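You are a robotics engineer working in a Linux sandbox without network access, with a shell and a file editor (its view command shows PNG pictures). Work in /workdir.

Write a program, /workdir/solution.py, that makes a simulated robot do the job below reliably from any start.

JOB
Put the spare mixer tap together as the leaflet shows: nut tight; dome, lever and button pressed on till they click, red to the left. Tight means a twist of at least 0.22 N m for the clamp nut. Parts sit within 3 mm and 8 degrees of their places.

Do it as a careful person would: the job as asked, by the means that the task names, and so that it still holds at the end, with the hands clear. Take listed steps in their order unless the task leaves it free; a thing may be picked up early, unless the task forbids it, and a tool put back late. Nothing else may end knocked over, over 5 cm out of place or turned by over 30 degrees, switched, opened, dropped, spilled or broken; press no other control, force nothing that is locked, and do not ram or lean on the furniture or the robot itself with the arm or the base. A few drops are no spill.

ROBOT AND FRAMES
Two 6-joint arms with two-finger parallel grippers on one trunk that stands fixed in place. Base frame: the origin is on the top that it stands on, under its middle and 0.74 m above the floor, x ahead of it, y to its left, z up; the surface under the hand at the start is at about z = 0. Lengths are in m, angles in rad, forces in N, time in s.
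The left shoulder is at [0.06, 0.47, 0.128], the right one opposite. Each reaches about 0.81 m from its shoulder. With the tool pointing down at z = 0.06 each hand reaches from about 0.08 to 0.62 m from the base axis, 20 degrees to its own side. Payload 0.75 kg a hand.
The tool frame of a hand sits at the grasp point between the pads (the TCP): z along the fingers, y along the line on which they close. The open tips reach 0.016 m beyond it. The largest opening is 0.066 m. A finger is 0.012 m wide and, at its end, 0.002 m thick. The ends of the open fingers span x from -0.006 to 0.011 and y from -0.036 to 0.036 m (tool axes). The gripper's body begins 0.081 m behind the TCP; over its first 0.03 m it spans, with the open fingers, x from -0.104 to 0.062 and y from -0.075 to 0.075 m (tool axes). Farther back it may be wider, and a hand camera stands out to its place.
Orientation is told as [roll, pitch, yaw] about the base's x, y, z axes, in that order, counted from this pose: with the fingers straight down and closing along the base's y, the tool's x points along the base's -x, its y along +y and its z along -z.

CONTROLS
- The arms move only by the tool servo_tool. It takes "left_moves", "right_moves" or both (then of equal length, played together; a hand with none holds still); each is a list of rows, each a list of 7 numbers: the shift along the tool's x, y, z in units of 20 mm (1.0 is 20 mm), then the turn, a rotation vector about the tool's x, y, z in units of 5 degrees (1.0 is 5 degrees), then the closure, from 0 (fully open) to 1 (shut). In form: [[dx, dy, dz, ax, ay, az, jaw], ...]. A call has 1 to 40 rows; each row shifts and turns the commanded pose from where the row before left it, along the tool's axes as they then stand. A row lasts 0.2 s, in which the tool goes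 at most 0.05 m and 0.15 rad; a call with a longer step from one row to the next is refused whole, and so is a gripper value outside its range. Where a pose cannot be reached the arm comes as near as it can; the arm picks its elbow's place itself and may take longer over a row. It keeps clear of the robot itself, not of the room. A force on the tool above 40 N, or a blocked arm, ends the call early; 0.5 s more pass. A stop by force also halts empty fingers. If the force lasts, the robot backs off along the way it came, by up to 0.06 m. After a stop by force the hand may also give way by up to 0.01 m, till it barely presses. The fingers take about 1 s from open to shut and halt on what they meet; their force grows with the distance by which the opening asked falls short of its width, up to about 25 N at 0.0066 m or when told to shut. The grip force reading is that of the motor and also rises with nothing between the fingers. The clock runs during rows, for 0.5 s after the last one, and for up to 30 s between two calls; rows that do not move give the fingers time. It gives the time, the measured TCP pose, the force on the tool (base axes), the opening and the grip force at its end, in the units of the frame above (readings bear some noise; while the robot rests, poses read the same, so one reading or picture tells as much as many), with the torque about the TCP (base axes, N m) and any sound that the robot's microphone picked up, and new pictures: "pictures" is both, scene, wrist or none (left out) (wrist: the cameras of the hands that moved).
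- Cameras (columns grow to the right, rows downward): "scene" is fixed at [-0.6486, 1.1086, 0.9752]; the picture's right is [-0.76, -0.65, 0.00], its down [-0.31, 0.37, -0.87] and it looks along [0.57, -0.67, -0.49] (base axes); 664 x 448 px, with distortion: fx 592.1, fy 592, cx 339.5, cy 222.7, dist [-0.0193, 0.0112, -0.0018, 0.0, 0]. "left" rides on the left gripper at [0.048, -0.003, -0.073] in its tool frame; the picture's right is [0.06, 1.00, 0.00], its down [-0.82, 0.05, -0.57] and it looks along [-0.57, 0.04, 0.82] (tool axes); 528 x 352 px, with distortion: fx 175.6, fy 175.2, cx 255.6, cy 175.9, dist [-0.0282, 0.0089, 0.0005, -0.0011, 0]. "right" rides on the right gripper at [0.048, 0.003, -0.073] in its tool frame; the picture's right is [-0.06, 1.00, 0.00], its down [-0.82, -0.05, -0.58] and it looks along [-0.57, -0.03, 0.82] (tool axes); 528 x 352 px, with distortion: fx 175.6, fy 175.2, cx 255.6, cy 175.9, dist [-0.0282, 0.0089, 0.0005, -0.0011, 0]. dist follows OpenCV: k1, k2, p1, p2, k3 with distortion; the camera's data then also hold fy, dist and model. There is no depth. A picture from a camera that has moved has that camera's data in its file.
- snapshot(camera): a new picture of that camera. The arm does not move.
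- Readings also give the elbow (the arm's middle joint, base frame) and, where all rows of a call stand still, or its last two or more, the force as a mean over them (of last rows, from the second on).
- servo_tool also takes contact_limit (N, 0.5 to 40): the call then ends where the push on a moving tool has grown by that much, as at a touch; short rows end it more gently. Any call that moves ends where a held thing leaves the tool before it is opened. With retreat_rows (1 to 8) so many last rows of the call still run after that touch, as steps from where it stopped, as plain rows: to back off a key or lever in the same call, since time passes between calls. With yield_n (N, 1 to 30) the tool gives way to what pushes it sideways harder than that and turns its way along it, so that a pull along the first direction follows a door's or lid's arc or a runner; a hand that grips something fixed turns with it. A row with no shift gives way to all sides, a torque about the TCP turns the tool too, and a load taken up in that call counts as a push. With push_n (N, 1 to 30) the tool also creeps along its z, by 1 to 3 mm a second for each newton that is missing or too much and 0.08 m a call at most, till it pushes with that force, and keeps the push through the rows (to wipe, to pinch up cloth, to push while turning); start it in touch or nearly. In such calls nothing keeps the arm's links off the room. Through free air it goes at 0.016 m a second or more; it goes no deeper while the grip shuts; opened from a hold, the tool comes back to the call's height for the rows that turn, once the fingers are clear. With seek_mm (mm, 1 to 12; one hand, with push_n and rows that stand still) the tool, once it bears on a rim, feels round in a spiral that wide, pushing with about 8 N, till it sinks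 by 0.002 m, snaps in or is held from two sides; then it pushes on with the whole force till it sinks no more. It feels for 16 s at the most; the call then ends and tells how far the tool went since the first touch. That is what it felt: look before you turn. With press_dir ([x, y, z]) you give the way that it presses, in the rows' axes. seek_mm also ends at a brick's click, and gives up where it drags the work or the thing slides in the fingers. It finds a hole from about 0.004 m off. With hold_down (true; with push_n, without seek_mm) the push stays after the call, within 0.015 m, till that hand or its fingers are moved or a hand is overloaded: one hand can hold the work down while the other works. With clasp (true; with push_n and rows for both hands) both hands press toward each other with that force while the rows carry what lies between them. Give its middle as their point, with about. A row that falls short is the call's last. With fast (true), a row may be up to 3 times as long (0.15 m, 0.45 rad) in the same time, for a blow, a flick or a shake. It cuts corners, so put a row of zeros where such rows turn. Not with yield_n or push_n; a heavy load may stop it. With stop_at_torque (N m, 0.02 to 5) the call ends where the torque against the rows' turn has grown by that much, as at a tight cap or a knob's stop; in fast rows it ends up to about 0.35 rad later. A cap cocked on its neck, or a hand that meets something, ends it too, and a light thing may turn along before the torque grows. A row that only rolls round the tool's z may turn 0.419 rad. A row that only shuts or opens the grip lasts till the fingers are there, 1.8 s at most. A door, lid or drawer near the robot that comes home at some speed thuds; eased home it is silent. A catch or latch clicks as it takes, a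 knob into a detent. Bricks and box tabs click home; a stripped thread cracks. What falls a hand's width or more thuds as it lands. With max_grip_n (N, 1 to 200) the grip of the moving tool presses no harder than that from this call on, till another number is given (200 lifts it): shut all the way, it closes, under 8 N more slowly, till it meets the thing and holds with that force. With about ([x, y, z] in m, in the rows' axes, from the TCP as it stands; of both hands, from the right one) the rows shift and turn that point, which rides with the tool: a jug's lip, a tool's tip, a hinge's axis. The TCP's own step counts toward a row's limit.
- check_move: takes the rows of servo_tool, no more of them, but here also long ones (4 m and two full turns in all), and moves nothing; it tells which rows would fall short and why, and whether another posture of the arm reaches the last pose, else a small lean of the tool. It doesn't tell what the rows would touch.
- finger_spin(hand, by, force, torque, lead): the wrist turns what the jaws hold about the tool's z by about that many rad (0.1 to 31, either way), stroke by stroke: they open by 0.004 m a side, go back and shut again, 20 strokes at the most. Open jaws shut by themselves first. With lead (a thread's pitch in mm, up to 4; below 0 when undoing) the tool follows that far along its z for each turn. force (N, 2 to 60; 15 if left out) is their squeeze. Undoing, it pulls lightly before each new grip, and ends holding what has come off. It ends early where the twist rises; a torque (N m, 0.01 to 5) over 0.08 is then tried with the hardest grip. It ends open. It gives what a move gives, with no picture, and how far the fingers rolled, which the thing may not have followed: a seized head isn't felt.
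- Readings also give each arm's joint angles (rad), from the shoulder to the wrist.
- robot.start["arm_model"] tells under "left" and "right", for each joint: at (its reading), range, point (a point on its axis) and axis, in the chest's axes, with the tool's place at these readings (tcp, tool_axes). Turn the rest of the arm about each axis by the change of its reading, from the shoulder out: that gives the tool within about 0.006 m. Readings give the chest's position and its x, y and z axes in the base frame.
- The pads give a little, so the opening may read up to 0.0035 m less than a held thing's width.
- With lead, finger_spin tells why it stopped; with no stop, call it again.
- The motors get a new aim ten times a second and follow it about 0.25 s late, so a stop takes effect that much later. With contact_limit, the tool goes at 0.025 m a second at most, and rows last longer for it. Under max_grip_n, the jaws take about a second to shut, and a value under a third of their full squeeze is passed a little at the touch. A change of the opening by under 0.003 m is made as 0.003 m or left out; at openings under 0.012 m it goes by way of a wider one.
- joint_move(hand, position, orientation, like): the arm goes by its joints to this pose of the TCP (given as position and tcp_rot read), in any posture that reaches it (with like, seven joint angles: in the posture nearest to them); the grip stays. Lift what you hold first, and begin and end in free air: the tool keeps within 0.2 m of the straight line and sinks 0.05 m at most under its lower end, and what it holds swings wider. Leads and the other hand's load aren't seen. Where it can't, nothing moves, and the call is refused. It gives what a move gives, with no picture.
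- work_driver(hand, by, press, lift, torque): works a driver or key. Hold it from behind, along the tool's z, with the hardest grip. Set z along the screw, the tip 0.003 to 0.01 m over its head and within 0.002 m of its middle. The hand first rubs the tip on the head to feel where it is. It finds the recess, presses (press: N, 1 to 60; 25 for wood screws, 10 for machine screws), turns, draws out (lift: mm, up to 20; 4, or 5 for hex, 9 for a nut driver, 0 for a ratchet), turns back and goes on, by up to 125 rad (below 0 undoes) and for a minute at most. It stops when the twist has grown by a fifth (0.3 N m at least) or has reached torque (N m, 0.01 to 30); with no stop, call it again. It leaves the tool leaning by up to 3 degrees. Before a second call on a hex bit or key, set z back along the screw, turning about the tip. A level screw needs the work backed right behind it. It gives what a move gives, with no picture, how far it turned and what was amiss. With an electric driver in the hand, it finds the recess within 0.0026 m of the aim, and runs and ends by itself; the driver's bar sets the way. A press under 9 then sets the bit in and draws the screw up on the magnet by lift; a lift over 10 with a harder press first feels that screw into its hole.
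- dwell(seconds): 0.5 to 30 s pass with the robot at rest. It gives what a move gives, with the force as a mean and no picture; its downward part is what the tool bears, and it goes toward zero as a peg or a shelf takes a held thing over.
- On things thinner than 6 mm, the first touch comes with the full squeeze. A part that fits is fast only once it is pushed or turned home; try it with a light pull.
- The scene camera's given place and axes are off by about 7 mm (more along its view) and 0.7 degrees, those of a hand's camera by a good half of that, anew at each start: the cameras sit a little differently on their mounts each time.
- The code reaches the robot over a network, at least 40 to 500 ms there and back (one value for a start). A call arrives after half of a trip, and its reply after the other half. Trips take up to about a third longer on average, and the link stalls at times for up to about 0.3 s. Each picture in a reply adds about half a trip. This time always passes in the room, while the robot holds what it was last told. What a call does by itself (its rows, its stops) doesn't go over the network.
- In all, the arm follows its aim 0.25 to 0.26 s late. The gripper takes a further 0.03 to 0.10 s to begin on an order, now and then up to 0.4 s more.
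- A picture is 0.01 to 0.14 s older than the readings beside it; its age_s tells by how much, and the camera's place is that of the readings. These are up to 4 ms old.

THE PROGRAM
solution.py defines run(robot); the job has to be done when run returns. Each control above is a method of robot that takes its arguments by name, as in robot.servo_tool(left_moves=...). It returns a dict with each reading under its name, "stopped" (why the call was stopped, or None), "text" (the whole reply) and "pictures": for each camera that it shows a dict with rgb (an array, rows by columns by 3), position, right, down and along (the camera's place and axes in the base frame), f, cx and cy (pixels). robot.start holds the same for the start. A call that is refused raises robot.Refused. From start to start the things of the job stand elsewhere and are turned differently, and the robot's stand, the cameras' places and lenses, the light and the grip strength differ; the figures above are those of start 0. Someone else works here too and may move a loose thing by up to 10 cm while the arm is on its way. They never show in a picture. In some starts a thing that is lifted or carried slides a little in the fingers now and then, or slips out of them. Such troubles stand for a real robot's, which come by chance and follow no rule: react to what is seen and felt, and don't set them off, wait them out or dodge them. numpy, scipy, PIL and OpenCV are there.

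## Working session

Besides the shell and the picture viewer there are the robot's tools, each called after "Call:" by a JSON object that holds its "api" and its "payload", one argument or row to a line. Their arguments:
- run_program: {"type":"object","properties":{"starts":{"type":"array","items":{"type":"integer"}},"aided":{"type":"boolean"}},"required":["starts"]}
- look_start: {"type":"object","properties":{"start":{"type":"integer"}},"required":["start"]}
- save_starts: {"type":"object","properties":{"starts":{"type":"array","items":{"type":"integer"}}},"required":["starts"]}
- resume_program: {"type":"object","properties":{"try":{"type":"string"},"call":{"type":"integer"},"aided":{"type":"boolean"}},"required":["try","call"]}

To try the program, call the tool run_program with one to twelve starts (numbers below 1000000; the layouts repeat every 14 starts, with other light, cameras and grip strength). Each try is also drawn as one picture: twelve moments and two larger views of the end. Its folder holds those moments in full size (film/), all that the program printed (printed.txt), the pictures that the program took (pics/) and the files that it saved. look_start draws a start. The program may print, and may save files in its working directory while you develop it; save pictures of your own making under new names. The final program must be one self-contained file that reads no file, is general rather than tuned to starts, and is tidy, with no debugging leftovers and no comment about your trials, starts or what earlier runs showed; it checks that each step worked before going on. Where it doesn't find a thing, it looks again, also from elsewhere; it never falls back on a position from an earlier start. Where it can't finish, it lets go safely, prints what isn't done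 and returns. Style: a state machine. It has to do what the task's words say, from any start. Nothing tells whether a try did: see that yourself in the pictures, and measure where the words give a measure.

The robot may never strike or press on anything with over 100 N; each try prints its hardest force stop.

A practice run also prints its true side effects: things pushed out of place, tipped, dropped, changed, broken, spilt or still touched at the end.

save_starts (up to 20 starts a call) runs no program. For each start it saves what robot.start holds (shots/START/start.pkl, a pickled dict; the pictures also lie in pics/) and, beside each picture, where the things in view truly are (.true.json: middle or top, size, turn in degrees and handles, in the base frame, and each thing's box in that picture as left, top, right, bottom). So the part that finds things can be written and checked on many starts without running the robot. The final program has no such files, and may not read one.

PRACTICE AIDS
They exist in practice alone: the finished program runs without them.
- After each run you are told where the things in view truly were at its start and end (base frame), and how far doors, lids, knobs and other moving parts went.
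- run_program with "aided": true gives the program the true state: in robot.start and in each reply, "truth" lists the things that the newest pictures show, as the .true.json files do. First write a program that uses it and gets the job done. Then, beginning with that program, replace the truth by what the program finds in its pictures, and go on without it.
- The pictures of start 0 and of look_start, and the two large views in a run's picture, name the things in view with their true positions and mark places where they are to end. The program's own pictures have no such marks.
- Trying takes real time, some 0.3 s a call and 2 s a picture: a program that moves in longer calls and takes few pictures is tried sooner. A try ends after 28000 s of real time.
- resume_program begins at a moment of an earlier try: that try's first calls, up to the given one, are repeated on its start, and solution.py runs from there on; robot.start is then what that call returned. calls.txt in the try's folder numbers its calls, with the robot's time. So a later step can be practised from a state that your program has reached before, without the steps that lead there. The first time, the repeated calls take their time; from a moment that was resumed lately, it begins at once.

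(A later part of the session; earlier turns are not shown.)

```bash
cd /workdir && cat src/h_parts.py
```

```text
# ---------------------------------------------------------------- the parts, in the leaflet's order

RIM_GAP = 46        # the opening with which the fingertips pass just outside the tap's body
ANY_GRIP = tuple((angle, 0.0) for angle in np.radians(np.arange(0, 360, 15)))
ON_FLATS = tuple((angle, 0.0) for angle in np.radians([0, 90, 180, 270]))
ALONG_ARM = ((0.0, 0.0), (np.pi, 0.0))
ACROSS_HANDLE = tuple((np.radians(side + skew), abs(skew) / 300) for side in (90, -90) for skew in range(-30, 31, 10))


@dataclass(frozen=True)
class Part:
    name: str
    shape: Shape
    score: float            # the least match that counts as a sighting
    side: int               # 1 if it is laid out on the left, -1 on the right
    height: float
    rim: float              # height of its foot where it has to be in line with the tap,
    rest: float             # where it is let go,
    seat: float             # and on the finished tap
    hold: float             # height on it at which it is gripped,
    depth: float            # how far the fingertips reach below that,
    width: float            # and the opening in the grip
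    press: tuple            # the opening with which the fingertips press it down, and the height on it where they do
    grips: tuple = ANY_GRIP     # headings of the tool in the part's frame, each with a cost
    force: float = FULL_GRIP
    aside: float = 0.0      # distance of the grip from its axis
    pad: float = 0.0        # height of the pad that it is laid out on
    keyed: bool = False     # goes on in one direction only
    swivels: bool = False   # can be turned to the front when it is on
    clicks: bool = False

    @property
    def approach(self):
        """The opening with which the fingers go round it."""
        return min(self.width + 15, WIDEST)

    @property
    def wobble(self):
        """How far it may tilt in the fingers during one move."""
        return 0.004 if self.force == FULL_GRIP else 0.025


PARTS = [
    Part("base seal", SEAL, 1.0, 1, 4, 108, 107, 32, 2, 3.2, 5, (RIM_GAP, 4), force=15, aside=24, pad=8),
    Part("chrome plinth", PLINTH, 0.88, -1, 10, 108, 36, 36, 7, 2, 54.7, (RIM_GAP, 10)),
    Part("lower bearing ring", RING, 1.0, 1, 5, 108, 46, 46, 2.5, 4.5, 52, (RIM_GAP, 5), force=15, pad=8),
    Part("swivel spout", SPOUT, 0.8, 1, 40, 108, 51, 51, 36, 3, 52.5, (RIM_GAP, 40), ALONG_ARM, swivels=True),
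    Part("upper bearing ring", RING, 1.0, 1, 5, 108, 91, 91, 2.5, 4.5, 52, (RIM_GAP, 5), force=15, pad=8),
    Part("cartridge", CARTRIDGE, 0.68, -1, 64, 108, 84, 74, 56, 4, 7.9, (17, 50), ON_FLATS, keyed=True),
    Part("clamp nut", NUT, 0.9, -1, 16, 113, 102, 97.3, 10, 4, 48, (36, 16)),
    Part("chrome dome", DOME, 0.76, -1, 22, 114, 101, 100, 8, 3, 55.4, (29, 22), clicks=True),
    Part("lever", LEVER, 0.85, -1, 28, 138, 124.5, 123.5, 10, 5, 42.8, (24, 23), ACROSS_HANDLE, keyed=True, clicks=True),
    Part("index button", BUTTON, 0.95, 1, 11, 152, 147, 146, 7, 2, 23, (6, 11), swivels=True, clicks=True),
]
NUT_PITCH, NUT_TORQUE = 1.5, 0.3
SPOUT_DROOP = pose(axes=rotation([0.025, 0, 0]))        # on the tap, under the weight of its arm
MARGIN = 28.0       # between the top of the tap and what passes over it


def hanging(low, tilt):
    """The pose on the tap of a ring that has caught on the rim, with its low side toward a heading."""
    middle = (20.7 - 21.2 * np.cos(tilt)) * heading(low) + UP * (BODY_TOP - 21 * np.sin(tilt))
    return pose(middle, rotation(tilt * np.cross(UP, heading(low))))


# ---------------------------------------------------------------- the table

class Bench:
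    """The trays, the tap as far as it is built, and the one piece that is being worked on."""

    def __init__(self, belief):
        self.belief = belief
        self.trays = [Thing(belief, paint + " tray", tray(paint), 0.6) for paint in ("green", "yellow")]
        self.tap = Thing(belief, "tap body", BODY, 0.8)
        self.piece = Thing(belief, None, None, None)
        self.landmarks = self.trays + [self.tap]
        self.things = self.landmarks + [self.piece]
        self.seated = []        # each part on the tap, with its pose there

    def take_up(self, part):
        self.piece.forget()
        self.piece.name, self.piece.shape, self.piece.score = part.name, part.shape, part.score

    def restack(self):
        """Gives the tap the shape that it has with the seated parts on it.  Thin ones blur into the stack."""
        shapes = [(part.shape if part.height > 20 or number > len(self.seated) - 3 else replace(part.shape, edges=[])).moved(frame)
                  for number, (part, frame) in enumerate(self.seated)]
        self.tap.shape = replace(sum(shapes, BODY), paints=[*BODY.paints[-2:], shapes[-1].paints[0], circle(48, BOARD_TOP, "wood")])
        self.tap.score = 0.5

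    def clearance(self):
        """The height at which fingertips and loads pass over the tap."""
        tops = [BODY_TOP] + [frame[2, 3] + part.height for part, frame in self.seated]
        return max(tops) + MARGIN

    def on_axis(self, height):
        return placed(self.tap.pose(), UP * height)

    def floor(self, points):
        """The height of what lies under each point."""
        heights = np.zeros(len(points))
        for thing, size, top in zip(self.landmarks, [(97, 137), (97, 137), (90, 70)], [TRAY_FLOOR, TRAY_FLOOR, BOARD_TOP]):
            if thing.known:
                heights[(np.abs(placed(inverse(thing.pose()), points)[:, :2]) < size).all(1)] = top
        return heights

    def behind_tap(self, points, eye, margin):
        back = inverse(self.tap.pose())
        return any(replace(tube, inner=0).hides(placed(back, points), placed(back, eye), margin).any()
                   for tube in self.tap.shape.tubes)

    def leaves_room(self, tool):
        """Whether an open gripper in this pose keeps off the tap."""
        corners = np.array([(4, 36, 10), (4, 44, -5), (-10, 51, -25), (15, 51, -25), (-104, 75, -81), (62, 75, -81)])
        hull = placed(tool, np.vstack([corners, corners * [1, -1, 1], corners[4:] * [1, 0, 1]]))
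        return not self.behind_tap(hull, tool[:3, 3] + UP * 1000, 6)

    def straddles(self, tool, gap):
        """Whether fingertips with this gap in this pose meet the rim of a tray or the edge of the board."""
        tips = placed(tool, [(x, y, 17) for x in (-6, 11) for y in np.linspace(-gap / 2 - 7, gap / 2 + 7, 9)])
        return np.ptp(self.floor(tips)) > 0 and tips[:, 2].min() < BOARD_TOP + 4

    def slips(self, thing):
        """How a thing may have moved unnoticed: a little, and a lot."""
        if thing.parent is self.tap:
            return doubt(0, 1.5, 0.005, 0.06), doubt(1.5, 5, 0.12, 0.15)
        if thing.parent:
            return doubt(1.5, 1.5, 0.05, 0.05), doubt(4, 4, 0.15, 0.15)
        return doubt(4, 0, 0, 0.05), doubt(8, 4, 0.2, 0.12) if thing is self.piece else doubt(10, 0, 0, 0.12)

    def update(self, shot):
        """Follows all things in a picture.  Returns for each whether it was found, or None if it was out of view."""
        found = dict.fromkeys(self.things)
        for thing in self.things:
            if thing.known and np.linalg.norm(thing.pose()[:3, 3] - shot.hand.camera()[:3, 3]) < 480:
                least = 0.55 if thing in self.trays or thing.shape is SEAL or thing.shape is RING else 0.45
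                share = follow(thing, shot, self.things, least, self.slips(thing))
                found[thing] = None if share is None else share >= least
        if found[self.piece]:
            self.measure_button(shot)
        return found

    def measure_button(self, shot):
        turn = button_turn(shot, self.piece.pose()) if self.piece.shape is BUTTON else None
        if turn is not None:
            self.piece.loosen(doubt(0, 0, 0, abs(turn)))
            self.belief.measure(self.piece.seen_from(shot)[5:], [turn], [0.025])

    def spot(self, thing, shot, pad=0.0):
        """Searches a picture for a thing.  Returns whether it was found."""
        is_piece = thing is self.piece
        saved, base = self.belief.save(), thing.base

        def floor(points):
            return self.floor(points) + pad if is_piece else np.zeros(len(points))

        def doubtful(frame):
            """The tap mirrors other things, and of a tray on the far side there is only a corner to be seen."""
            if is_piece:
                return self.behind_tap(frame[None, :3, 3], shot.hand.camera()[:3, 3], 3)
            return thing in self.trays and shot.hand.sign * frame[1, 3] < 0

        for score, frame in search(thing.shape, shot, floor, np.array([340.0, 0, 0]), 500):
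            if score < thing.score or doubtful(frame):
                continue
            sight(thing, shot, frame, doubt(0, 0.3 + 0.6 * pad, 0.003))
            if (track(thing, shot, self.things, 0.55) or 0) >= 0.55:
                return True
            self.belief.restore(saved)
            thing.base = base
        return False

    def spot_on_tap(self, part, shot, turn):
        """Searches a picture for the piece at any height on the tap.  Returns whether it was found."""
        piece, saved, fits = self.piece, self.belief.save(), []
        paint = Shape([], part.shape.tubes, part.shape.paints[:1])
        frames = [pose(UP * height) for height in np.arange(part.seat, part.rim + 4, 4)]
        if part.press[0] == RIM_GAP and part.height <= 10:
            frames += [hanging(low * np.pi / 4, tilt) for low in range(8) for tilt in (0.22, 0.42)]
        for frame in frames:
            self.belief.restore(saved)
            sigmas = doubt(2, 2, 0.07, 0.15) if frame[2, 3] > part.rim - 10 else doubt(0.5, 2, 0.04, 0.15)
            piece.put(frame @ turned(turn), sigmas, self.tap)
            share = track(piece, shot, self.things, 0) or 0
            hidden = Shape([], self.tap.shape.tubes, []).moved(inverse(piece.local()))
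            score = share + 0.5 * match(paint + hidden, shot, piece.pose(), np.zeros((1, 3)))[0]
            if score > 0.5 and piece.local()[2, 3] > part.seat - 1.7:
                fits.append((score, piece.base, self.belief.save()))
        _, piece.base, best = max(fits, key=lambda fit: fit[0], default=(0, None, saved))
        self.belief.restore(best)
        if fits:
            self.measure_button(shot)
        else:
            piece.forget()
        return piece.known

    def survey(self, shot):
        """Follows the landmarks in a picture, and searches it for those that are not where they were."""
        found = self.update(shot)
        for thing in self.landmarks:
            if found[thing] is False or not thing.known:
                found[thing] = self.spot(thing, shot)
        return found


# ---------------------------------------------------------------- choosing a grip

def grip_pose(part, frame, axes):
    """The tool's pose that holds a part with the middle of the pads' ends."""
    point = placed(frame, UP * part.hold) - part.aside * unit(np.cross(frame[:3, 2], heading(tool_yaw(axes))))
    return pose(point - axes @ [3, 0, 16.5 - part.depth], axes)


def swing_to_front(tap, turn):
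    """How far a spout with this turn on the tap has to swing, never by way of the far side."""
    front = wrap(yaw_of(tap) + np.pi / 2)
    return front - wrap(front + turn)


def best_turn(hand, bench, part, held, bend):
    """The cost and the turn on the tap that suit an arm which holds a part so; None if it reaches none."""
    tap = bench.tap.pose()
    roll = tool_yaw(tap @ inverse(held)) - hand.outward(tap[:3, 3])
    turns = np.zeros(1) if part.keyed else np.r_[0, np.radians(np.arange(-60, 61, 20)) - roll]
    costs = 0.15 * np.abs(wrap(roll + turns)) + 0.25 * part.swivels * (turns != 0)
    if part.shape is SPOUT:
        nozzle = tap[0, 3] + 150 * np.sin(yaw_of(tap) + turns)
        costs += 0.1 * np.abs(swing_to_front(tap, turns)) + np.maximum(nozzle - max(nozzle[0], 460), 0) / 50
    for cost, turn in sorted(zip(costs, turns)):
        if hand.reaches(*(tap @ pose(UP * z) @ turned(turn) @ inverse(held) for z in (bench.clearance(), part.rest)), bend=bend):
            return cost, turn
    return None


def best_grip(hand, bench, part, grips, favoured=0.0):
    """The cost and the tool's axes of the best grip on the piece, or None.  favoured is a roll of the wrist."""
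    frame = bench.piece.pose()
    upright, outward = pose(frame[:3, 3]) @ turned(yaw_of(frame)), hand.outward(frame[:3, 3])
    options = [(lean + cost + 0.05 * abs(wrap(yaw_of(frame) + angle - outward - favoured)), angle, lean)
               for lean in LEANS for angle, cost in grips]
    best, short = None, set()
    for cost, angle, lean in sorted(options):
        if best and cost > best[0] - 0.01:
            break
        axes = tool_axes(yaw_of(frame) + angle, lean)
        tool = grip_pose(part, upright, axes)
        if lean in short or not (bench.leaves_room(tool) and hand.reaches(tool, raised(tool, bench.clearance()))):
            continue
        turn = best_turn(hand, bench, part, inverse(tool) @ upright, 0.63)
        if turn is None and not part.keyed:
            short.add(lean)
        if turn is None:
            continue
        cost += turn[0] + bench.straddles(tool, part.approach)
        near = pose(-8 * heading(outward)) @ tool
        way = raised(near, 150), raised(near @ pose(-85 * UP), 30), near @ turned(0.1), raised(near, -8) @ turned(-0.1)
        if (best is None or cost < best[0]) and hand.clears_body(*way):
            best = cost, axes
    return best
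```

```bash
cd /workdir && cat src/a_geom.py src/b_shapes.py src/c_shot.py
```

```text
"""Puts the spare mixer tap together.

The hand cameras follow the outlines of the parts.  One Kalman filter holds where the parts are and how far
each arm truly is from its readings, and all moves are planned in these true places.  A state machine takes
part after part through: find, pick, line up, put on, fasten, check.

Lengths are in mm and angles in rad; poses are 4 x 4 matrices.  In a part's own frame z is up, the origin
is the middle of its foot, and the front of the tap lies toward -y.
"""
from dataclasses import dataclass, field, replace
from enum import Enum, auto
from functools import cached_property

import cv2
import numpy as np
from scipy.spatial.transform import Rotation


# ---------------------------------------------------------------- geometry

UP = np.array([0.0, 0.0, 1.0])
FINGERS_DOWN = np.diag([-1.0, 1.0, -1.0])
TIPS = np.array([4.0, 0.0, 17.0])       # the point between the fingertips, in the tool's frame


def rotation(vector):
    return cv2.Rodrigues(np.array(vector, float))[0]


def rotation_vector(matrix):
    return Rotation.from_matrix(matrix).as_rotvec()


def pose(position=(0, 0, 0), axes=np.eye(3)):
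    result = np.eye(4)
    result[:3, :3], result[:3, 3] = axes, position
    return result


def turned(yaw):
    return pose(axes=rotation(UP * yaw))


def raised(frame, height):
    return pose(UP * height) @ frame


def nudge(step):
    """The pose of a small shift and turn, given as six numbers."""
    return pose(step[:3], rotation(step[3:]))


def difference(goal, frame):
    """The shift and turn, in base axes, that lead from a frame to a goal."""
    return np.r_[goal[:3, 3] - frame[:3, 3], rotation_vector(goal[:3, :3] @ frame[:3, :3].T)]


def inverse(frame):
    return pose(-frame[:3, :3].T @ frame[:3, 3], frame[:3, :3].T)


def placed(frame, points):
    return np.asarray(points, float) @ frame[:3, :3].T + frame[:3, 3]


def twist_map(frame):
    """Maps a nudge of a frame to a twist about the base's origin."""
    result = np.zeros((6, 6))
    result[:3, :3] = result[3:, 3:] = frame[:3, :3]
    result[:3, 3:] = np.cross(frame[:3, 3], frame[:3, :3].T).T
    return result


def yaw_of(frame):
    return np.arctan2(frame[1, 0] - frame[0, 1], frame[0, 0] + frame[1, 1])


def tilt_of(frame):
    return np.arccos(np.clip(frame[2, 2], -1, 1))


def wrap(angle):
    return (angle + np.pi) % (2 * np.pi) - np.pi


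def heading(yaw):
    return np.array([np.cos(yaw), np.sin(yaw), 0.0])


def unit(vectors):
    return vectors / (np.linalg.norm(vectors, axis=-1, keepdims=True) + 1e-12)


def tool_axes(yaw, lean):
    """Fingers down, leaning their tips toward the heading yaw and closing across it."""
    return rotation(UP * yaw) @ rotation([0, -lean, 0]) @ FINGERS_DOWN


def tool_yaw(tool):
    return np.arctan2(-tool[0, 1], tool[1, 1])


def tips_at(point, axes):
    return pose(point - axes @ TIPS, axes)


# ---------------------------------------------------------------- shapes

@dataclass
class Edge:
    """Points on an edge or on a stroke of paint.  Seen from outside, the material lies to the left of the tangents."""
    points: np.ndarray
    tangents: np.ndarray
    look: str
    facing: np.ndarray = None       # if given, a point counts only where this vector is toward the eye

    def moved(self, frame):
        turn = frame[:3, :3].T
        return Edge(placed(frame, self.points), self.tangents @ turn, self.look,
                    None if self.facing is None else self.facing @ turn)

    @property
    def round(self):
        radii = np.hypot(*self.points[:, :2].T)
        return np.ptp(radii) < 3 and np.hypot(*self.points[:, :2].mean(0)) < 0.3 * radii.mean()


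@dataclass
class Tube:
    """A solid round its frame's z.  It hides what is behind it; with a look, its flanks are edges."""
    inner: float
    outer: float
    bottom: float
    top: float
    look: str = None
    frame: np.ndarray = field(default_factory=pose)

    def moved(self, frame):
        return replace(self, frame=frame @ self.frame)

    @property
    def round(self):
        return np.hypot(*self.frame[:2, 3]) < 3

    def flanks(self, eye):
        eye = placed(inverse(self.frame), eye)
        distance = np.hypot(eye[0], eye[1])
        if self.look is None or distance < self.outer + 2:
            return []
        toward, half = np.arctan2(eye[1], eye[0]), np.arccos(self.outer / distance)
        edges = []
        for side in (-1, 1):
            foot = self.outer * heading(toward + side * half)
            ends = placed(self.frame, [foot + UP * self.bottom, foot + UP * self.top][::side])
            edges.append(line(*ends, self.look))
        return edges

    def hides(self, points, eye, margin):
        back = inverse(self.frame)
        points = placed(back, points)
        rays = placed(back, eye) - points + 1e-9
        a = (self.bottom - margin - points[:, 2]) / rays[:, 2]
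        b = (self.top + margin - points[:, 2]) / rays[:, 2]
        enter, leave = np.maximum(np.minimum(a, b), 0), np.minimum(np.maximum(a, b), 1)
        nearest = np.clip(-(points[:, :2] * rays[:, :2]).sum(1) / (rays[:, :2] ** 2).sum(1), enter, leave)
        radii = [np.linalg.norm(points[:, :2] + t[:, None] * rays[:, :2], axis=1) for t in (nearest, enter, leave)]
        return (leave > enter) & (radii[0] < self.outer + margin) & (np.maximum(*radii[1:]) > self.inner - margin)


@dataclass
class Shape:
    edges: list
    tubes: list
    paints: list

    def __add__(self, other):
        return Shape(self.edges + other.edges, self.tubes + other.tubes, self.paints + other.paints)

    def moved(self, frame):
        return Shape(*([item.moved(frame) for item in items] for items in (self.edges, self.tubes, self.paints)))

    def core(self):
        """What looks the same however the shape is turned."""
        return Shape(*([item for item in items if item.round] for items in (self.edges, self.tubes, self.paints)))

    def visible(self, edges, eye):
        """Points, tangents, looks and edge numbers of what an eye in the shape's frame can see of some edges."""
        points = np.vstack([edge.points for edge in edges])
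        number = np.repeat(np.arange(len(edges)), [len(edge.points) for edge in edges])
        seen = np.concatenate([np.ones(len(edge.points), bool) if edge.facing is None
                               else (edge.facing * (eye - edge.points)).sum(1) > 0 for edge in edges])
        for tube in self.tubes:
            seen &= ~tube.hides(points, eye, -0.3)
        looks = np.array([edge.look for edge in edges])[number]
        return points[seen], np.vstack([edge.tangents for edge in edges])[seen], looks[seen], number[seen]

    def outline(self, eye):
        return self.visible(self.edges + [edge for tube in self.tubes for edge in tube.flanks(eye)], eye)


def circle(radius, z, look, side=0, gap=0.0):
    """A negative radius makes a hole's edge.  side 1 keeps the near half and -1 the far half; gap leaves the front out."""
    count = int(np.clip(1.7 * abs(radius), 20, 44))
    angles = (np.arange(count) + 0.5) * 2 * np.pi / count
    angles = angles[np.abs(wrap(angles + np.pi / 2)) > gap]
    outward = np.c_[np.cos(angles), np.sin(angles), 0 * angles]
    return Edge(abs(radius) * outward + UP * z, np.sign(radius) * np.cross(UP, outward), look,
                side * outward if side else None)


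def line(start, end, look, facing=None):
    start, end = np.array(start, float), np.array(end, float)
    count = int(np.clip(np.linalg.norm(end - start) / 3, 3, 22))
    share = (np.arange(count)[:, None] + 1) / (count + 1)
    return Edge(start + share * (end - start), np.tile(unit(end - start), (count, 1)), look,
                None if facing is None else np.tile(facing, (count, 1)))


def polyline(corners, look, facing=None):
    return [line(start, end, look, facing) for start, end in zip(corners, corners[1:])]


def rectangle(half_x, half_y, z, look, side=0, corner=0.0):
    edges = []
    for quarter in range(4):
        outward, along = heading(quarter * np.pi / 2), heading((quarter + 1) * np.pi / 2)
        out, half = (half_y, half_x - corner) if quarter % 2 else (half_x, half_y - corner)
        middle = out * outward + UP * z
        edges.append(line(middle - half * along, middle + half * along, look, side * outward if side else None))
    return edges


def bar(radius, start, end, look=None):
    """A round bar that lies in the plane x = 0."""
    along = unit(np.subtract(end, start))
    axes = np.column_stack([[1, 0, 0], np.cross(along, [1, 0, 0]), along])
    return Tube(0, radius, 0, np.linalg.norm(np.subtract(end, start)), look, pose(start, axes))


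def tray(paint):
    floor = "yellow glare" if paint == "yellow" else paint
    return Shape(rectangle(99.2, 139.2, 11, "hue", -1, 15) + rectangle(96.9, 136.9, 1.5, "hue", 1, 15), [],
                 [circle(90, TRAY_FLOOR, floor), circle(20, TRAY_FLOOR, floor),
                  *rectangle(91, 131, TRAY_FLOOR, floor), *rectangle(108, 148, 5, "not " + paint)])


TRAY_FLOOR, BOARD_TOP, BODY_TOP = 4.0, 30.0, 108.0

BODY = Shape([circle(20.8, 106.3, "any", -1, gap=0.25), circle(-18.05, BODY_TOP, "any", gap=0.25),
              circle(20.7, 31.2, "any"), circle(20.6, 55.5, "line"), circle(20.6, 83.6, "line"),
              line([3.5, -20.5, 88], [3.5, -20.5, 106], "any"), line([-3.5, -20.5, 88], [-3.5, -20.5, 106], "any"),
              *rectangle(89.7, 69.7, BOARD_TOP, "any")],
             [Tube(18.05, 20.7, BOARD_TOP, 106.5, "any")],
             [circle(20.7, 45, "brass", 1), circle(20.7, 70, "brass", 1), circle(20.7, 95, "brass", 1),
              line([-32, -57, BOARD_TOP], [32, -57, BOARD_TOP], "ink")])
SEAL = Shape([circle(27.6, 4, "dark", -1), circle(27.6, 0, "dark", 1), circle(-21.2, 4, "dark", 1), circle(-21.2, 0, "dark", -1)],
             [Tube(21.2, 27.5, 0, 4)], [circle(24.4, 4, "black"), circle(14, 4, "green wood")])
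PLINTH = Shape([circle(27.6, 10, "any"), circle(-21.4, 10, "any")], [Tube(21.5, 27.5, 0, 10)],
               [circle(24.5, 10, "chrome"), circle(10, 0, "yellow glare brass wood")])
RING = Shape([circle(26.4, 5, "light", -1), circle(26.4, 0, "any", 1), circle(-21.55, 5, "light"), circle(-21.55, 0, "any", -1)],
             [Tube(21.65, 26.3, 0, 5)], [circle(23.8, 5, "white"), circle(14, 5, "green wood")])
SPOUT = Shape([circle(26.4, 40, "any"), circle(-21.1, 40, "any"), circle(26.4, 0, "any", 1),
               circle(11.1, 54, "any").moved(pose((0, -139.5, 0)))],
              [Tube(21.1, 26.4, 0, 40, "any"), bar(7.4, (0, -32, 22.4), (0, -126, 45.7), "any"),
               Tube(0, 11, 22, 54, frame=pose((0, -139.5, 0)))],
              [circle(23.8, 40, "chrome"), circle(38, 0, "not grey white"), line((0, -40, 32), (0, -124, 53), "chrome")])
CARTRIDGE = Shape([circle(17.4, 37, "blue"), circle(17.2, 1, "blue", 1), circle(12, 50, "light"),
                   circle(-12, 37, "blue", 1), *rectangle(4.4, 4.4, 64, "light"),
                   *polyline([(-2.8, -19.5, 36), (-2.8, -19.5, 17), (2.8, -19.5, 17), (2.8, -19.5, 36)], "light", (0, -1, 0))],
                  [Tube(0, 17.2, 0, 37, "blue"), Tube(0, 12, 37, 50), Tube(0, 4.4, 50, 64)],
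                  [circle(14.7, 37, "blue"), circle(17.2, 9, "blue", 1), circle(8.5, 50, "grey white"),
                   line((0, -19.5, 18), (0, -19.5, 35), "grey white", (0, -1, 0))])
NUT = Shape([circle(24.1, 16, "any", -1), circle(-12.4, 16, "any"), circle(27.2, 0, "any", 1)],
            [Tube(12.5, 24, 0, 16), Tube(12.5, 27, 0, 3)],
            [circle(16, 16, "brass glare yellow"), circle(22, 16, "brass glare yellow"), circle(33, 0, "yellow glare green wood")])
DOME = Shape([circle(-12.5, 22, "any"), circle(28.2, 14, "any")], [Tube(12.7, 28, 0, 14), Tube(12.7, 18, 14, 21)],
             [circle(16, 21.5, "chrome"), circle(23, 18.5, "chrome"), circle(36, 0, "not grey white")])
LEVER = Shape([circle(7.1, 27.5, "light"), circle(21.4, 18.3, "any", gap=0.5), circle(18, 23, "any"),
               *polyline([(-6.6, -25, 18.5), (-8, -86, 26.8), (8, -86, 26.8), (6.6, -25, 18.5)], "any")],
              [Tube(0, 21.4, 0, 18.3), Tube(0, 18, 18.3, 23), Tube(0, 7, 23, 27.5), bar(6, (0, -25, 13.3), (0, -84, 21.3))],
              [circle(3.5, 27.5, "white"), circle(13, 23, "chrome"), circle(34, 0, "not grey white"),
               line((0, -28, 19), (0, -82, 26), "chrome")])
BUTTON = Shape([circle(10.3, 11, "dark"), circle(11.9, 9, "light", -1), circle(12.1, 0, "any", 1),
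                line([0, 9, 11], [0, -9, 11], "blue")],
               [Tube(0, 11.9, 0, 9)],
               [circle(6, 11, "red blue"), line((-5, -7, 11), (-5, 7, 11), "red"), line((5, -7, 11), (5, 7, 11), "blue")])
# ---------------------------------------------------------------- pictures

# The edge of a finger as a hand camera sees it: tool axes, with y counted from the pad's face.
FINGER = np.array([(15.23, 17.79, -20.0), (8.03, 0.42, 17.5), (-1.67, -0.12, 16.07), (-22.8, 5.77, -41.92)])
# Colours as log(green / red), log(blue / green) and log(brightness), and how much each of the three varies.
PAINTS = {"green": ((0.16, -0.24, 4.9), (0.09, 0.12, 0.5)), "yellow": ((-0.14, -0.66, 5.2), (0.07, 0.12, 0.4)),
          "wood": ((-0.25, -0.40, 5.1), (0.07, 0.08, 0.4)), "brass": ((-0.42, -0.95, 4.9), (0.16, 0.28, 0.5)),
          "white": ((-0.02, -0.09, 5.35), (0.07, 0.08, 0.2)), "grey": ((-0.10, -0.18, 4.8), (0.08, 0.1, 0.35)),
          "black": ((-0.06, -0.12, 3.8), (0.14, 0.14, 0.35)), "red": ((-0.90, -0.12, 5.1), (0.28, 0.15, 0.5)),
          "blue": ((0.24, 0.36, 4.9), (0.16, 0.18, 0.6)), "glare": ((-0.04, -0.33, 5.5), (0.06, 0.16, 0.07))}
STEP = 0.5      # pixels between the samples of a profile across an edge


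def finger_corners(opening):
    right = FINGER + [0, opening / 2, 0]
    return right, (right * [1, -1, 1])[::-1]


def sample(image, spots):
    spots = spots.astype(np.float32)
    return cv2.remap(image, spots[..., 0], spots[..., 1], cv2.INTER_LINEAR, borderMode=cv2.BORDER_REPLICATE)


class Shot:
    """One picture of a hand camera."""

    def __init__(self, hand, picture):
        self.hand = hand
        self.rgb = picture["rgb"]
        self.focal = np.array([picture["f"], picture["fy"]]) * 0.994
        self.middle = np.array([picture["cx"], picture["cy"]])
        self.distortion = picture["dist"]
        self.image = cv2.GaussianBlur(self.rgb.astype(np.float32), (0, 0), 0.7)
        logs = np.log(self.image + 12)
        self.hue = 150 * (logs - logs.mean(2, keepdims=True))
        self.maps = {}

    def pixels(self, points):
        """Where points, given in the camera's frame, appear."""
        depth = np.maximum(points[..., 2], 1.0)
        x, y = points[..., 0] / depth, points[..., 1] / depth
        square = np.minimum(x * x + y * y, 6)
        k1, k2, p1, p2, _ = self.distortion
        gain = 1 + k1 * square + k2 * square * square
        bent = np.stack([x * gain + 2 * p1 * x * y + p2 * (square + 2 * x * x),
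                         y * gain + 2 * p2 * x * y + p1 * (square + 2 * y * y)], -1)
        return bent * self.focal + self.middle

    def colours(self, frame, points):
        """Red, green and blue at a table of points that are given in some frame."""
        return np.moveaxis(sample(self.image, self.pixels(placed(inverse(self.hand.camera()) @ frame, points))), -1, 0)

    @cached_property
    def free(self):
        """Mask of the pixels that show neither the fingers nor the picture's border."""
        mask = np.ones(self.rgb.shape[:2], np.uint8)
        for corners in finger_corners(self.hand.opening):
            a, b, c, d = self.pixels(placed(inverse(self.hand.mount()), corners))
            wedge = [b, c, c + 600 * unit(d - c), b + 600 * unit(a - b)]
            cv2.fillConvexPoly(mask, np.round(wedge).astype(np.int32), 0)
        return cv2.erode(mask, np.ones((7, 7), np.uint8), borderValue=0)

    def shows(self, spots):
        index = np.clip(np.round(spots), 0, np.array(self.free.shape[::-1]) - 1).astype(int)
        return self.free[index[..., 1], index[..., 0]] > 0

    @cached_property
    def grain(self):
        """The doubled direction of the edge at each pixel, as a vector that is shorter than 1 for a faint one."""
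        logs = np.log(self.image + 12)
        dx, dy = (cv2.Sobel(logs, -1, *order, scale=1 / 8) for order in ((1, 0), (0, 1)))
        xx, xy, yy = (dx * dx).sum(2), (dx * dy).sum(2), (dy * dy).sum(2)
        return cv2.GaussianBlur(np.dstack([yy - xx, -2 * xy]) * (self.free / (xx + yy + 0.04 ** 2))[..., None], (0, 0), 0.6)

    @cached_property
    def chances(self):
        """For each paint, the chance that a pixel shows it."""
        logs = np.log(self.rgb.astype(np.float32) + 8)
        colour = np.dstack([np.diff(cv2.GaussianBlur(logs, (0, 0), 0.5)), logs.max(2)])
        odds = {paint: (1 + (((colour - mean) / spread) ** 2).sum(2) / 6) ** -4.5 / np.prod(spread)
                for paint, (mean, spread) in PAINTS.items()}
        total = sum(odds.values())
        chances = {paint: np.float32(odd / total) for paint, odd in odds.items()}
        chances["chrome"] = chances["grey"] + 0.7 * (chances["white"] + chances["black"])
        light = logs.mean(2)
        strokes = cv2.morphologyEx(cv2.GaussianBlur(light, (0, 0), 0.5), cv2.MORPH_BLACKHAT, np.ones((7, 7)))
        chances["ink"] = np.minimum(cv2.dilate(strokes, np.ones((5, 5))) / 0.35, 1)
        return chances

    def evidence(self, look):
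        """From -1 to 1, how well each pixel agrees with a look such as "red blue" or "not green"."""
        if look not in self.maps:
            agrees = 2 * sum(self.chances[word] for word in look.split() if word != "not") - 1
            self.maps[look] = self.free * (-agrees if look.startswith("not") else agrees)
        return self.maps[look]

    def profiles(self, spots, inward, looks, reach):
        """How strong an edge of the wanted look is, from -reach to reach pixels across each spot."""
        offsets = np.arange(-reach - 2, reach + 2 + STEP / 2, STEP)
        across = spots[:, None] + offsets[:, None] * inward[:, None]
        along = inward[:, None, ::-1] * [1, -1]
        colour, hue = (sum(sample(image, across + k * along) for k in (-1, 0, 1)) / 3
                       for image in (self.image, self.hue))
        rise, hue_rise = ((values[:, 6:-2] - values[:, 2:-6]) / 2 for values in (colour, hue))
        size, light = np.linalg.norm(rise, axis=2), colour.sum(2) / 1.7
        agrees = {"any": True, "light": rise[..., 1:].sum(2) > 0, "dark": rise.sum(2) < 0,
                  "blue": hue_rise[..., 2] > hue_rise[..., 0]}
        strength = {look: size * sign for look, sign in agrees.items()}
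        strength["hue"] = np.linalg.norm(hue_rise, axis=2)
        strength["line"] = np.maximum(np.minimum(light[:, :-8], light[:, 8:]) - light[:, 4:-4], 0)
        return np.array([strength[look][row] for row, look in enumerate(looks)])


def nearest_peaks(profiles, expected, width):
    """Offset and strength of the edge that each profile has near the expected offset."""
    before, here, after = profiles[:, :-2], profiles[:, 1:-1], profiles[:, 2:]
    offsets = (np.arange(here.shape[1]) - (here.shape[1] - 1) / 2) * STEP
    offsets = offsets + STEP * np.clip(0.5 * (after - before) / (2 * here - before - after + 1e-6), -1, 1)
    here = here * ((here >= before) & (here > after))
    best = (np.sqrt(here) * np.exp(-0.5 * ((offsets - expected[:, None]) / width) ** 2)).argmax(1)
    rows = np.arange(len(profiles))
    return offsets[rows, best], here[rows, best]


def best_guess(profiles, jacobian, covariance):
    """The likely step that brings most points of an outline onto edges, by a random search that narrows."""
    random = np.random.default_rng(0)
    values, vectors = np.linalg.eigh(covariance)
    root = vectors * np.sqrt(np.maximum(values, 0))
    motion = (jacobian @ root / STEP).astype(np.float32)
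    crest = profiles / (profiles + 8)
    crest = (crest - cv2.GaussianBlur(crest, (25, 1), 6)).astype(np.float32)
    values, vectors = np.linalg.eigh(motion.T @ motion / len(motion))
    guesses = 1.3 * random.normal(size=(2400, 6))
    rows = np.arange(len(profiles))
    for blur in (3.0, 2.0, 1.2, 0.8):
        table = cv2.GaussianBlur(crest, (13, 1), blur)
        columns = np.clip(guesses @ motion.T + table.shape[1] / 2, 0, table.shape[1] - 1).astype(int)
        score = table[rows, columns].sum(1) - 0.12 * (guesses ** 2).sum(1)
        best = guesses[np.argsort(-score)[:40]]
        spread = vectors * np.minimum(0.6 * blur / np.sqrt(np.maximum(values, 1e-9)), 0.15 * blur)
        guesses = np.vstack([best, np.repeat(best, 30, 0) + random.normal(size=(1200, 6)) @ spread.T])
    return root @ best[0]
```

```bash
cd /workdir && cat src/d_belief.py src/f_track.py src/g_search.py
```

```text
# ---------------------------------------------------------------- what is believed

class Belief:
    """Mean and covariance of all errors: those of the arms and of the things' places."""

    SIZE = 84

    def __init__(self):
        self.mean, self.cov, self.used = np.zeros(self.SIZE), np.zeros((self.SIZE, self.SIZE)), 0

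    def add(self, sigmas):
        slot = slice(self.used, self.used + len(sigmas))
        self.used = slot.stop
        self.reset(slot, sigmas)
        return slot

    def save(self):
        return self.mean.copy(), self.cov.copy()

    def restore(self, saved):
        self.mean, self.cov = saved[0].copy(), saved[1].copy()

    def reset(self, slot, sigmas):
        self.mean[slot] = self.cov[slot] = self.cov[:, slot] = 0
        self.loosen(slot, sigmas)

    def loosen(self, slot, sigmas):
        self.cov[slot, slot] += np.diag(np.square(sigmas))

    def fade(self, slot, keep, sigmas):
        self.mean[slot] *= keep
        self.cov[slot] *= keep
        self.cov[:, slot] *= keep
        self.loosen(slot, np.sqrt(1 - keep ** 2) * np.array(sigmas))

    def gain(self, jacobian, information):
        spread = self.cov @ jacobian.T
        return spread @ np.linalg.inv(np.eye(len(jacobian)) + information @ jacobian @ spread)

    def narrow(self, jacobian, information):
        self.cov -= self.gain(jacobian, information) @ information @ jacobian @ self.cov
        self.cov = (self.cov + self.cov.T) / 2

    def measure(self, jacobian, surprise, sigmas):
        information = np.diag(1 / np.square(sigmas))
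        self.mean += self.gain(jacobian, information) @ information @ surprise
        self.narrow(jacobian, information)


def doubt(across, height=None, tilt=0.0, yaw=0.0):
    """Standard deviations of a pose."""
    return np.array([across, across, across if height is None else height, tilt, tilt, yaw])


class Thing:
    """Something with a shape that lies on the table, or rides on a hand or on another thing."""

    def __init__(self, belief, name, shape, score):
        self.belief, self.name, self.shape = belief, name, shape
        self.score = score      # the least match that counts as a sighting
        self.slot = belief.add(np.zeros(6))
        self.parent = self.base = None

    @property
    def known(self):
        return self.base is not None

    def put(self, base, sigmas, parent=None):
        self.base, self.parent = base, parent
        self.belief.reset(self.slot, sigmas)

    def forget(self):
        self.put(None, np.zeros(6))

    def loosen(self, sigmas):
        self.belief.loosen(self.slot, sigmas)

    def local(self):
        return self.base @ nudge(self.belief.mean[self.slot])

    def pose(self):
        return self.parent.pose() @ self.local() if self.parent else self.local()

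    def jacobian(self):
        result = self.parent.jacobian() if self.parent else np.zeros((6, Belief.SIZE))
        result[:, self.slot] += twist_map(self.pose())
        return result

    def seen_from(self, shot):
        """As jacobian, but for a nudge of the thing against the camera of a picture."""
        return np.linalg.solve(twist_map(self.pose()), self.jacobian() - shot.hand.camera_jacobian())

    def hand_over(self, parent, sigmas):
        """Lets the thing ride on another parent from where it is now."""
        frame, jacobian = self.pose(), self.jacobian()
        if parent:
            jacobian = jacobian - parent.jacobian()
        change = np.eye(Belief.SIZE)
        change[self.slot] = np.linalg.solve(twist_map(frame), jacobian)
        self.belief.cov = change @ self.belief.cov @ change.T
        self.belief.mean[self.slot] = 0
        self.base, self.parent = inverse(parent.pose()) @ frame if parent else frame, parent
        self.loosen(sigmas)


# ---------------------------------------------------------------- following outlines

class Outline:
    """A thing's edges as a picture should show them, and how they move when the thing does."""

    def __init__(self, thing, shot, others):
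        camera, frame = shot.hand.camera(), thing.pose()
        to_camera = inverse(camera) @ frame
        points, tangents, looks, number = thing.shape.outline(inverse(to_camera)[:3, 3])
        near = placed(to_camera, points)
        spots = shot.pixels(near)
        seen = shot.shows(spots) & (near[:, 2] > 25)
        for other in others:
            if other is not thing and other.known and other.shape.tubes and seen.any():
                to_other = inverse(other.pose())
                inside, eye = placed(to_other @ frame, points), placed(to_other, camera[:3, 3])
                for tube in other.shape.tubes:
                    seen &= ~tube.hides(inside, eye, 0.5 if other.parent is not thing.parent else -0.2)
        self.points, self.spots, self.looks, self.number = points[seen], spots[seen], looks[seen], number[seen]
        self.tangents = tangents[seen]
        slopes = np.stack([shot.pixels(near[seen] + 0.01 * axis) - self.spots for axis in to_camera[:3, :3].T], 1) / 0.01
        self.inward = unit(np.einsum("nk,nki->ni", self.tangents, slopes))[:, ::-1] * [1, -1]
        pull = np.einsum("nki,ni->nk", slopes, self.inward)
        self.motion = np.c_[pull, np.cross(self.points, pull)]
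        self.jacobian = thing.seen_from(shot)


def normal_equations(motion, offsets, weights, number):
    """Least squares in which each edge may lie a little to one side as a whole."""
    information, pull = motion.T @ (motion * weights[:, None]), motion.T @ (weights * offsets)
    for edge in np.unique(number):
        w = weights * (number == edge)
        common, total = motion.T @ w, w.sum() + 1 / 0.25 ** 2
        information -= np.outer(common, common) / total
        pull -= common * (w @ offsets) / total
    return information, pull


def track(thing, shot, others, least):
    """Fits a thing's outline to a picture.  Returns the share of it that was found, or None if it is out of view.

    The belief takes the fit over only if that share is at least the given one."""
    belief = thing.belief
    prior = belief.mean.copy()
    for turn, width in enumerate((1.8, 1.3, 1.0)):
        outline = Outline(thing, shot, others)
        if len(outline.spots) < 14:
            belief.mean = prior
            return None
        motion, jacobian = outline.motion, outline.jacobian
        covariance = jacobian @ belief.cov @ jacobian.T
        spread = np.sqrt(np.maximum(((motion @ covariance) * motion).sum(1), 0)).max() if turn == 0 else 0
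        profiles = shot.profiles(outline.spots, outline.inward, outline.looks, int(min(3 * spread + 4, 45)))
        step = best_guess(profiles, motion, covariance) if spread > 0.7 else np.zeros(6)
        offsets, strength = nearest_peaks(profiles, motion @ step, width)
        drift = jacobian @ (prior - belief.mean)
        for _ in range(3):
            found = strength ** 2 / (strength ** 2 + 5.0 ** 2) / (1 + ((offsets - motion @ step) / (0.55 * width)) ** 2) ** 2
            information, pull = normal_equations(motion, offsets, found / 0.45 ** 2, outline.number)
            change = belief.gain(jacobian, information) @ (pull - information @ drift)
            step = drift + jacobian @ change
        belief.mean = prior + change
    share = float(np.mean((strength > 3) & (np.abs(offsets - motion @ step) < 0.8)))
    if share >= least:
        belief.narrow(jacobian, information)
    else:
        belief.mean = prior
    return share


def follow(thing, shot, others, least, slips):
    """Tracks a thing where it should be and, if it fits badly, as if it had slipped a little or a lot."""
    belief = thing.belief
    before = belief.save()
    share = track(thing, shot, others, least)
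    best = belief.save()
    for slip, enough in zip(slips, (0.8, least + 0.05)):
        if share is None or share >= enough:
            break
        belief.restore(before)
        thing.loosen(slip)
        needed = max(share, least) + 0.1
        loose = track(thing, shot, others, needed) or 0
        if loose >= needed:
            share, best = loose, belief.save()
    belief.restore(best)
    return share


def calibrate(shot):
    """Finds how the camera sits on its hand from the outline of the open fingers."""
    hand, belief = shot.hand, shot.hand.belief
    edges = [line(a, b, "dark") for corners in finger_corners(hand.opening) for a, b in zip(corners, corners[1:])]
    points, tangents = np.vstack([e.points for e in edges]), np.vstack([e.tangents for e in edges])
    shade = np.log(np.minimum(shot.image.max(2), 110) + 10)

    def project():
        to_camera = inverse(hand.mount())
        spots = shot.pixels(placed(to_camera, points))
        slopes = np.stack([shot.pixels(placed(to_camera, points + 0.01 * axis)) - spots for axis in np.eye(3)], 1) / 0.01
        return spots, slopes, unit(np.einsum("nk,nki->ni", tangents, slopes))[:, ::-1] * [1, -1]

    prior = belief.mean.copy()
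    shift = belief.mean[hand.mounting][:3]
    for span, count, width in ((18, 29, 3), (2.5, 11, 2)):
        grid = np.stack(np.meshgrid(*[np.linspace(-span, span, count)] * 3), -1).reshape(-1, 1, 3)
        spots, across = shot.pixels(placed(inverse(hand.mount()), points - grid)), width * project()[2]
        contrast = np.clip(sample(shade, spots - across) - sample(shade, spots + across), 0, 0.7)
        shift += grid[contrast.mean(1).argmax(), 0]
    jacobian = np.eye(Belief.SIZE)[hand.mounting]
    for width in (2.0, 1.2, 1.0):
        spots, slopes, inward = project()
        pull = -np.einsum("nki,ni->nk", slopes, inward)
        motion = np.c_[pull, np.cross(points - hand.mount()[:3, 3], pull)]
        offsets, strength = nearest_peaks(shot.profiles(spots, inward, ["dark"] * len(spots), 4), 0 * spots[:, 0], width)
        weights = (strength > 5) / (1 + (offsets / (0.55 * width)) ** 2) ** 2 / 0.6 ** 2
        information = motion.T @ (motion * weights[:, None])
        surprise = motion.T @ (weights * offsets) - information @ jacobian @ (prior - belief.mean)
        belief.mean = prior + belief.gain(jacobian, information) @ surprise
    belief.narrow(jacobian, information)




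# ---------------------------------------------------------------- searching a picture

def match(shape, shot, frame, shifts):
    """How well a picture shows a shape at a frame, for each of some small shifts of it."""
    back = inverse(shot.hand.camera())
    to_camera = back @ frame
    eye, shifts = inverse(to_camera)[:3, 3], np.float32(shifts @ back[:3, :3].T)[:, None]
    points, _, looks, number = shape.visible(shape.paints, eye)
    spots = shot.pixels(np.float32(placed(to_camera, points)) + shifts)
    paints = [sample(shot.evidence(looks[number == k][0]), spots[:, number == k]).mean(1) for k in np.unique(number)]
    score = 0.5 * sum(paints) / len(shape.paints) + np.zeros(len(shifts))
    if shape.edges:
        points, tangents, _, _ = shape.outline(eye)
        near = placed(to_camera, points)
        along = shot.pixels(placed(to_camera, points + 0.01 * tangents)) - shot.pixels(near)
        angles = 2 * np.arctan2(along[:, 1], along[:, 0])
        grain = sample(shot.grain, shot.pixels(np.float32(near) + shifts))
        score += (grain[..., 0] @ np.cos(angles) + grain[..., 1] @ np.sin(angles)) / max(len(points), 1)
    return score


def key_turn(shot, frame):
    """The turn that brings a cartridge's key to the light strip on its flank; None if this side shows none."""
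    eye = placed(inverse(frame), shot.hand.camera()[:3, 3])
    angles = np.arctan2(eye[1], eye[0]) + np.radians(np.arange(-44, 45, 2))
    key, flank = (np.log(10 + shot.colours(frame, [[radius * heading(angle) + UP * z for z in heights] for angle in angles])[0].mean(1))
                  for radius, heights in ((19.3, range(20, 33, 2)), (17.2, range(4, 12, 2))))
    contrast = np.convolve(key - flank, np.ones(7) / 7, "valid")
    return angles[3 + contrast.argmax()] + np.pi / 2 if contrast.max() > 0.6 else None


def button_turn(shot, frame):
    """The turn that brings a button's halves to the red and the blue in a picture; None if they are not clear."""
    angles = np.linspace(0, 2 * np.pi, 90, endpoint=False)
    red, _, blue = shot.colours(frame, [[radius * heading(angle) + UP * 11 for radius in (5, 6, 7, 8)] for angle in angles])
    toward_blue = np.mean(np.tanh(5 * np.log((blue + 10) / (red + 10)) + 0.5).mean(1) * np.exp(1j * angles))
    return np.angle(toward_blue) if abs(toward_blue) > 0.52 else None


def square(half, count):
    """Level shifts on a grid."""
    steps = np.linspace(-half, half, count)
    return np.stack(np.meshgrid(steps, steps, [0]), -1).reshape(-1, 3)


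def search(shape, shot, floor, middle, radius):
    """The best few scores and poses of a shape that stands upright within a radius of a point.

    floor gives the heights at which it would stand."""
    core, back = shape.core(), inverse(shot.hand.camera())
    step, slack = (2.5, 2.0) if core.edges else (12.5, 50.0)
    cell = square((50 - step) / 2, int(50 / step))
    rings = int(radius / 50 + 0.5)
    places, scores = [], []
    for centre in square(50 * rings, 2 * rings + 1) + middle * [1, 1, 0]:
        near = placed(back, centre + cell)
        if np.hypot(*(centre - middle)[:2]) < radius + 35 and shot.shows(shot.pixels(near)).any() and near[:, 2].min() > 60:
            places.append(centre + cell + UP * floor(centre + cell)[:, None])
            scores.append(match(core, shot, pose(places[-1].mean(0)), places[-1] - places[-1].mean(0)))
    if not places:
        return []
    places, scores, found = np.vstack(places), np.concatenate(scores), []
    yaws = np.arange(0, 2 * np.pi, 0.06) if len(core.edges) < len(shape.edges) else np.zeros(1)
    while len(found) < 3 and scores.max() > (0.3 if core.edges else 0.1):
        place = places[scores.argmax()]
        scores[np.linalg.norm(places - place, axis=1) < 25 + 2 * slack] = 0
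        turns, shifts = yaws, square(slack, 3 if core.edges else 11)
        for _ in range(3):
            table = np.array([match(shape, shot, pose(place) @ turned(yaw), shifts) for yaw in turns])
            best, shift = np.unravel_index(table.argmax(), table.shape)
            place, yaw = place + shifts[shift], turns[best]
            spacing = shifts[1, 1] - shifts[0, 1] + shifts[1, 0] - shifts[0, 0]
            turns, shifts = yaw + np.diff(turns[:2]).sum() * np.linspace(-1, 1, min(len(turns), 5)), square(spacing, 5)
        found.append((table.max(), pose(place) @ turned(yaw)))
    return sorted(found, key=lambda item: -item[0])


def sight(thing, shot, frame, sigmas):
    """Takes a thing to stand at a frame, as near as a search of this picture tells."""
    thing.put(frame, doubt(60, 0, 0, 0.5) + sigmas)
    relative = thing.seen_from(shot)
    ray = unit(placed(inverse(frame), shot.hand.camera()[:3, 3]))
    across = 3.0 if thing.shape.tubes else 8.0
    thing.belief.measure(np.vstack([(np.eye(3) - np.outer(ray, ray)) @ relative[:3], relative[5]]), np.zeros(4),
                         [across, across, across, 0.06])
```

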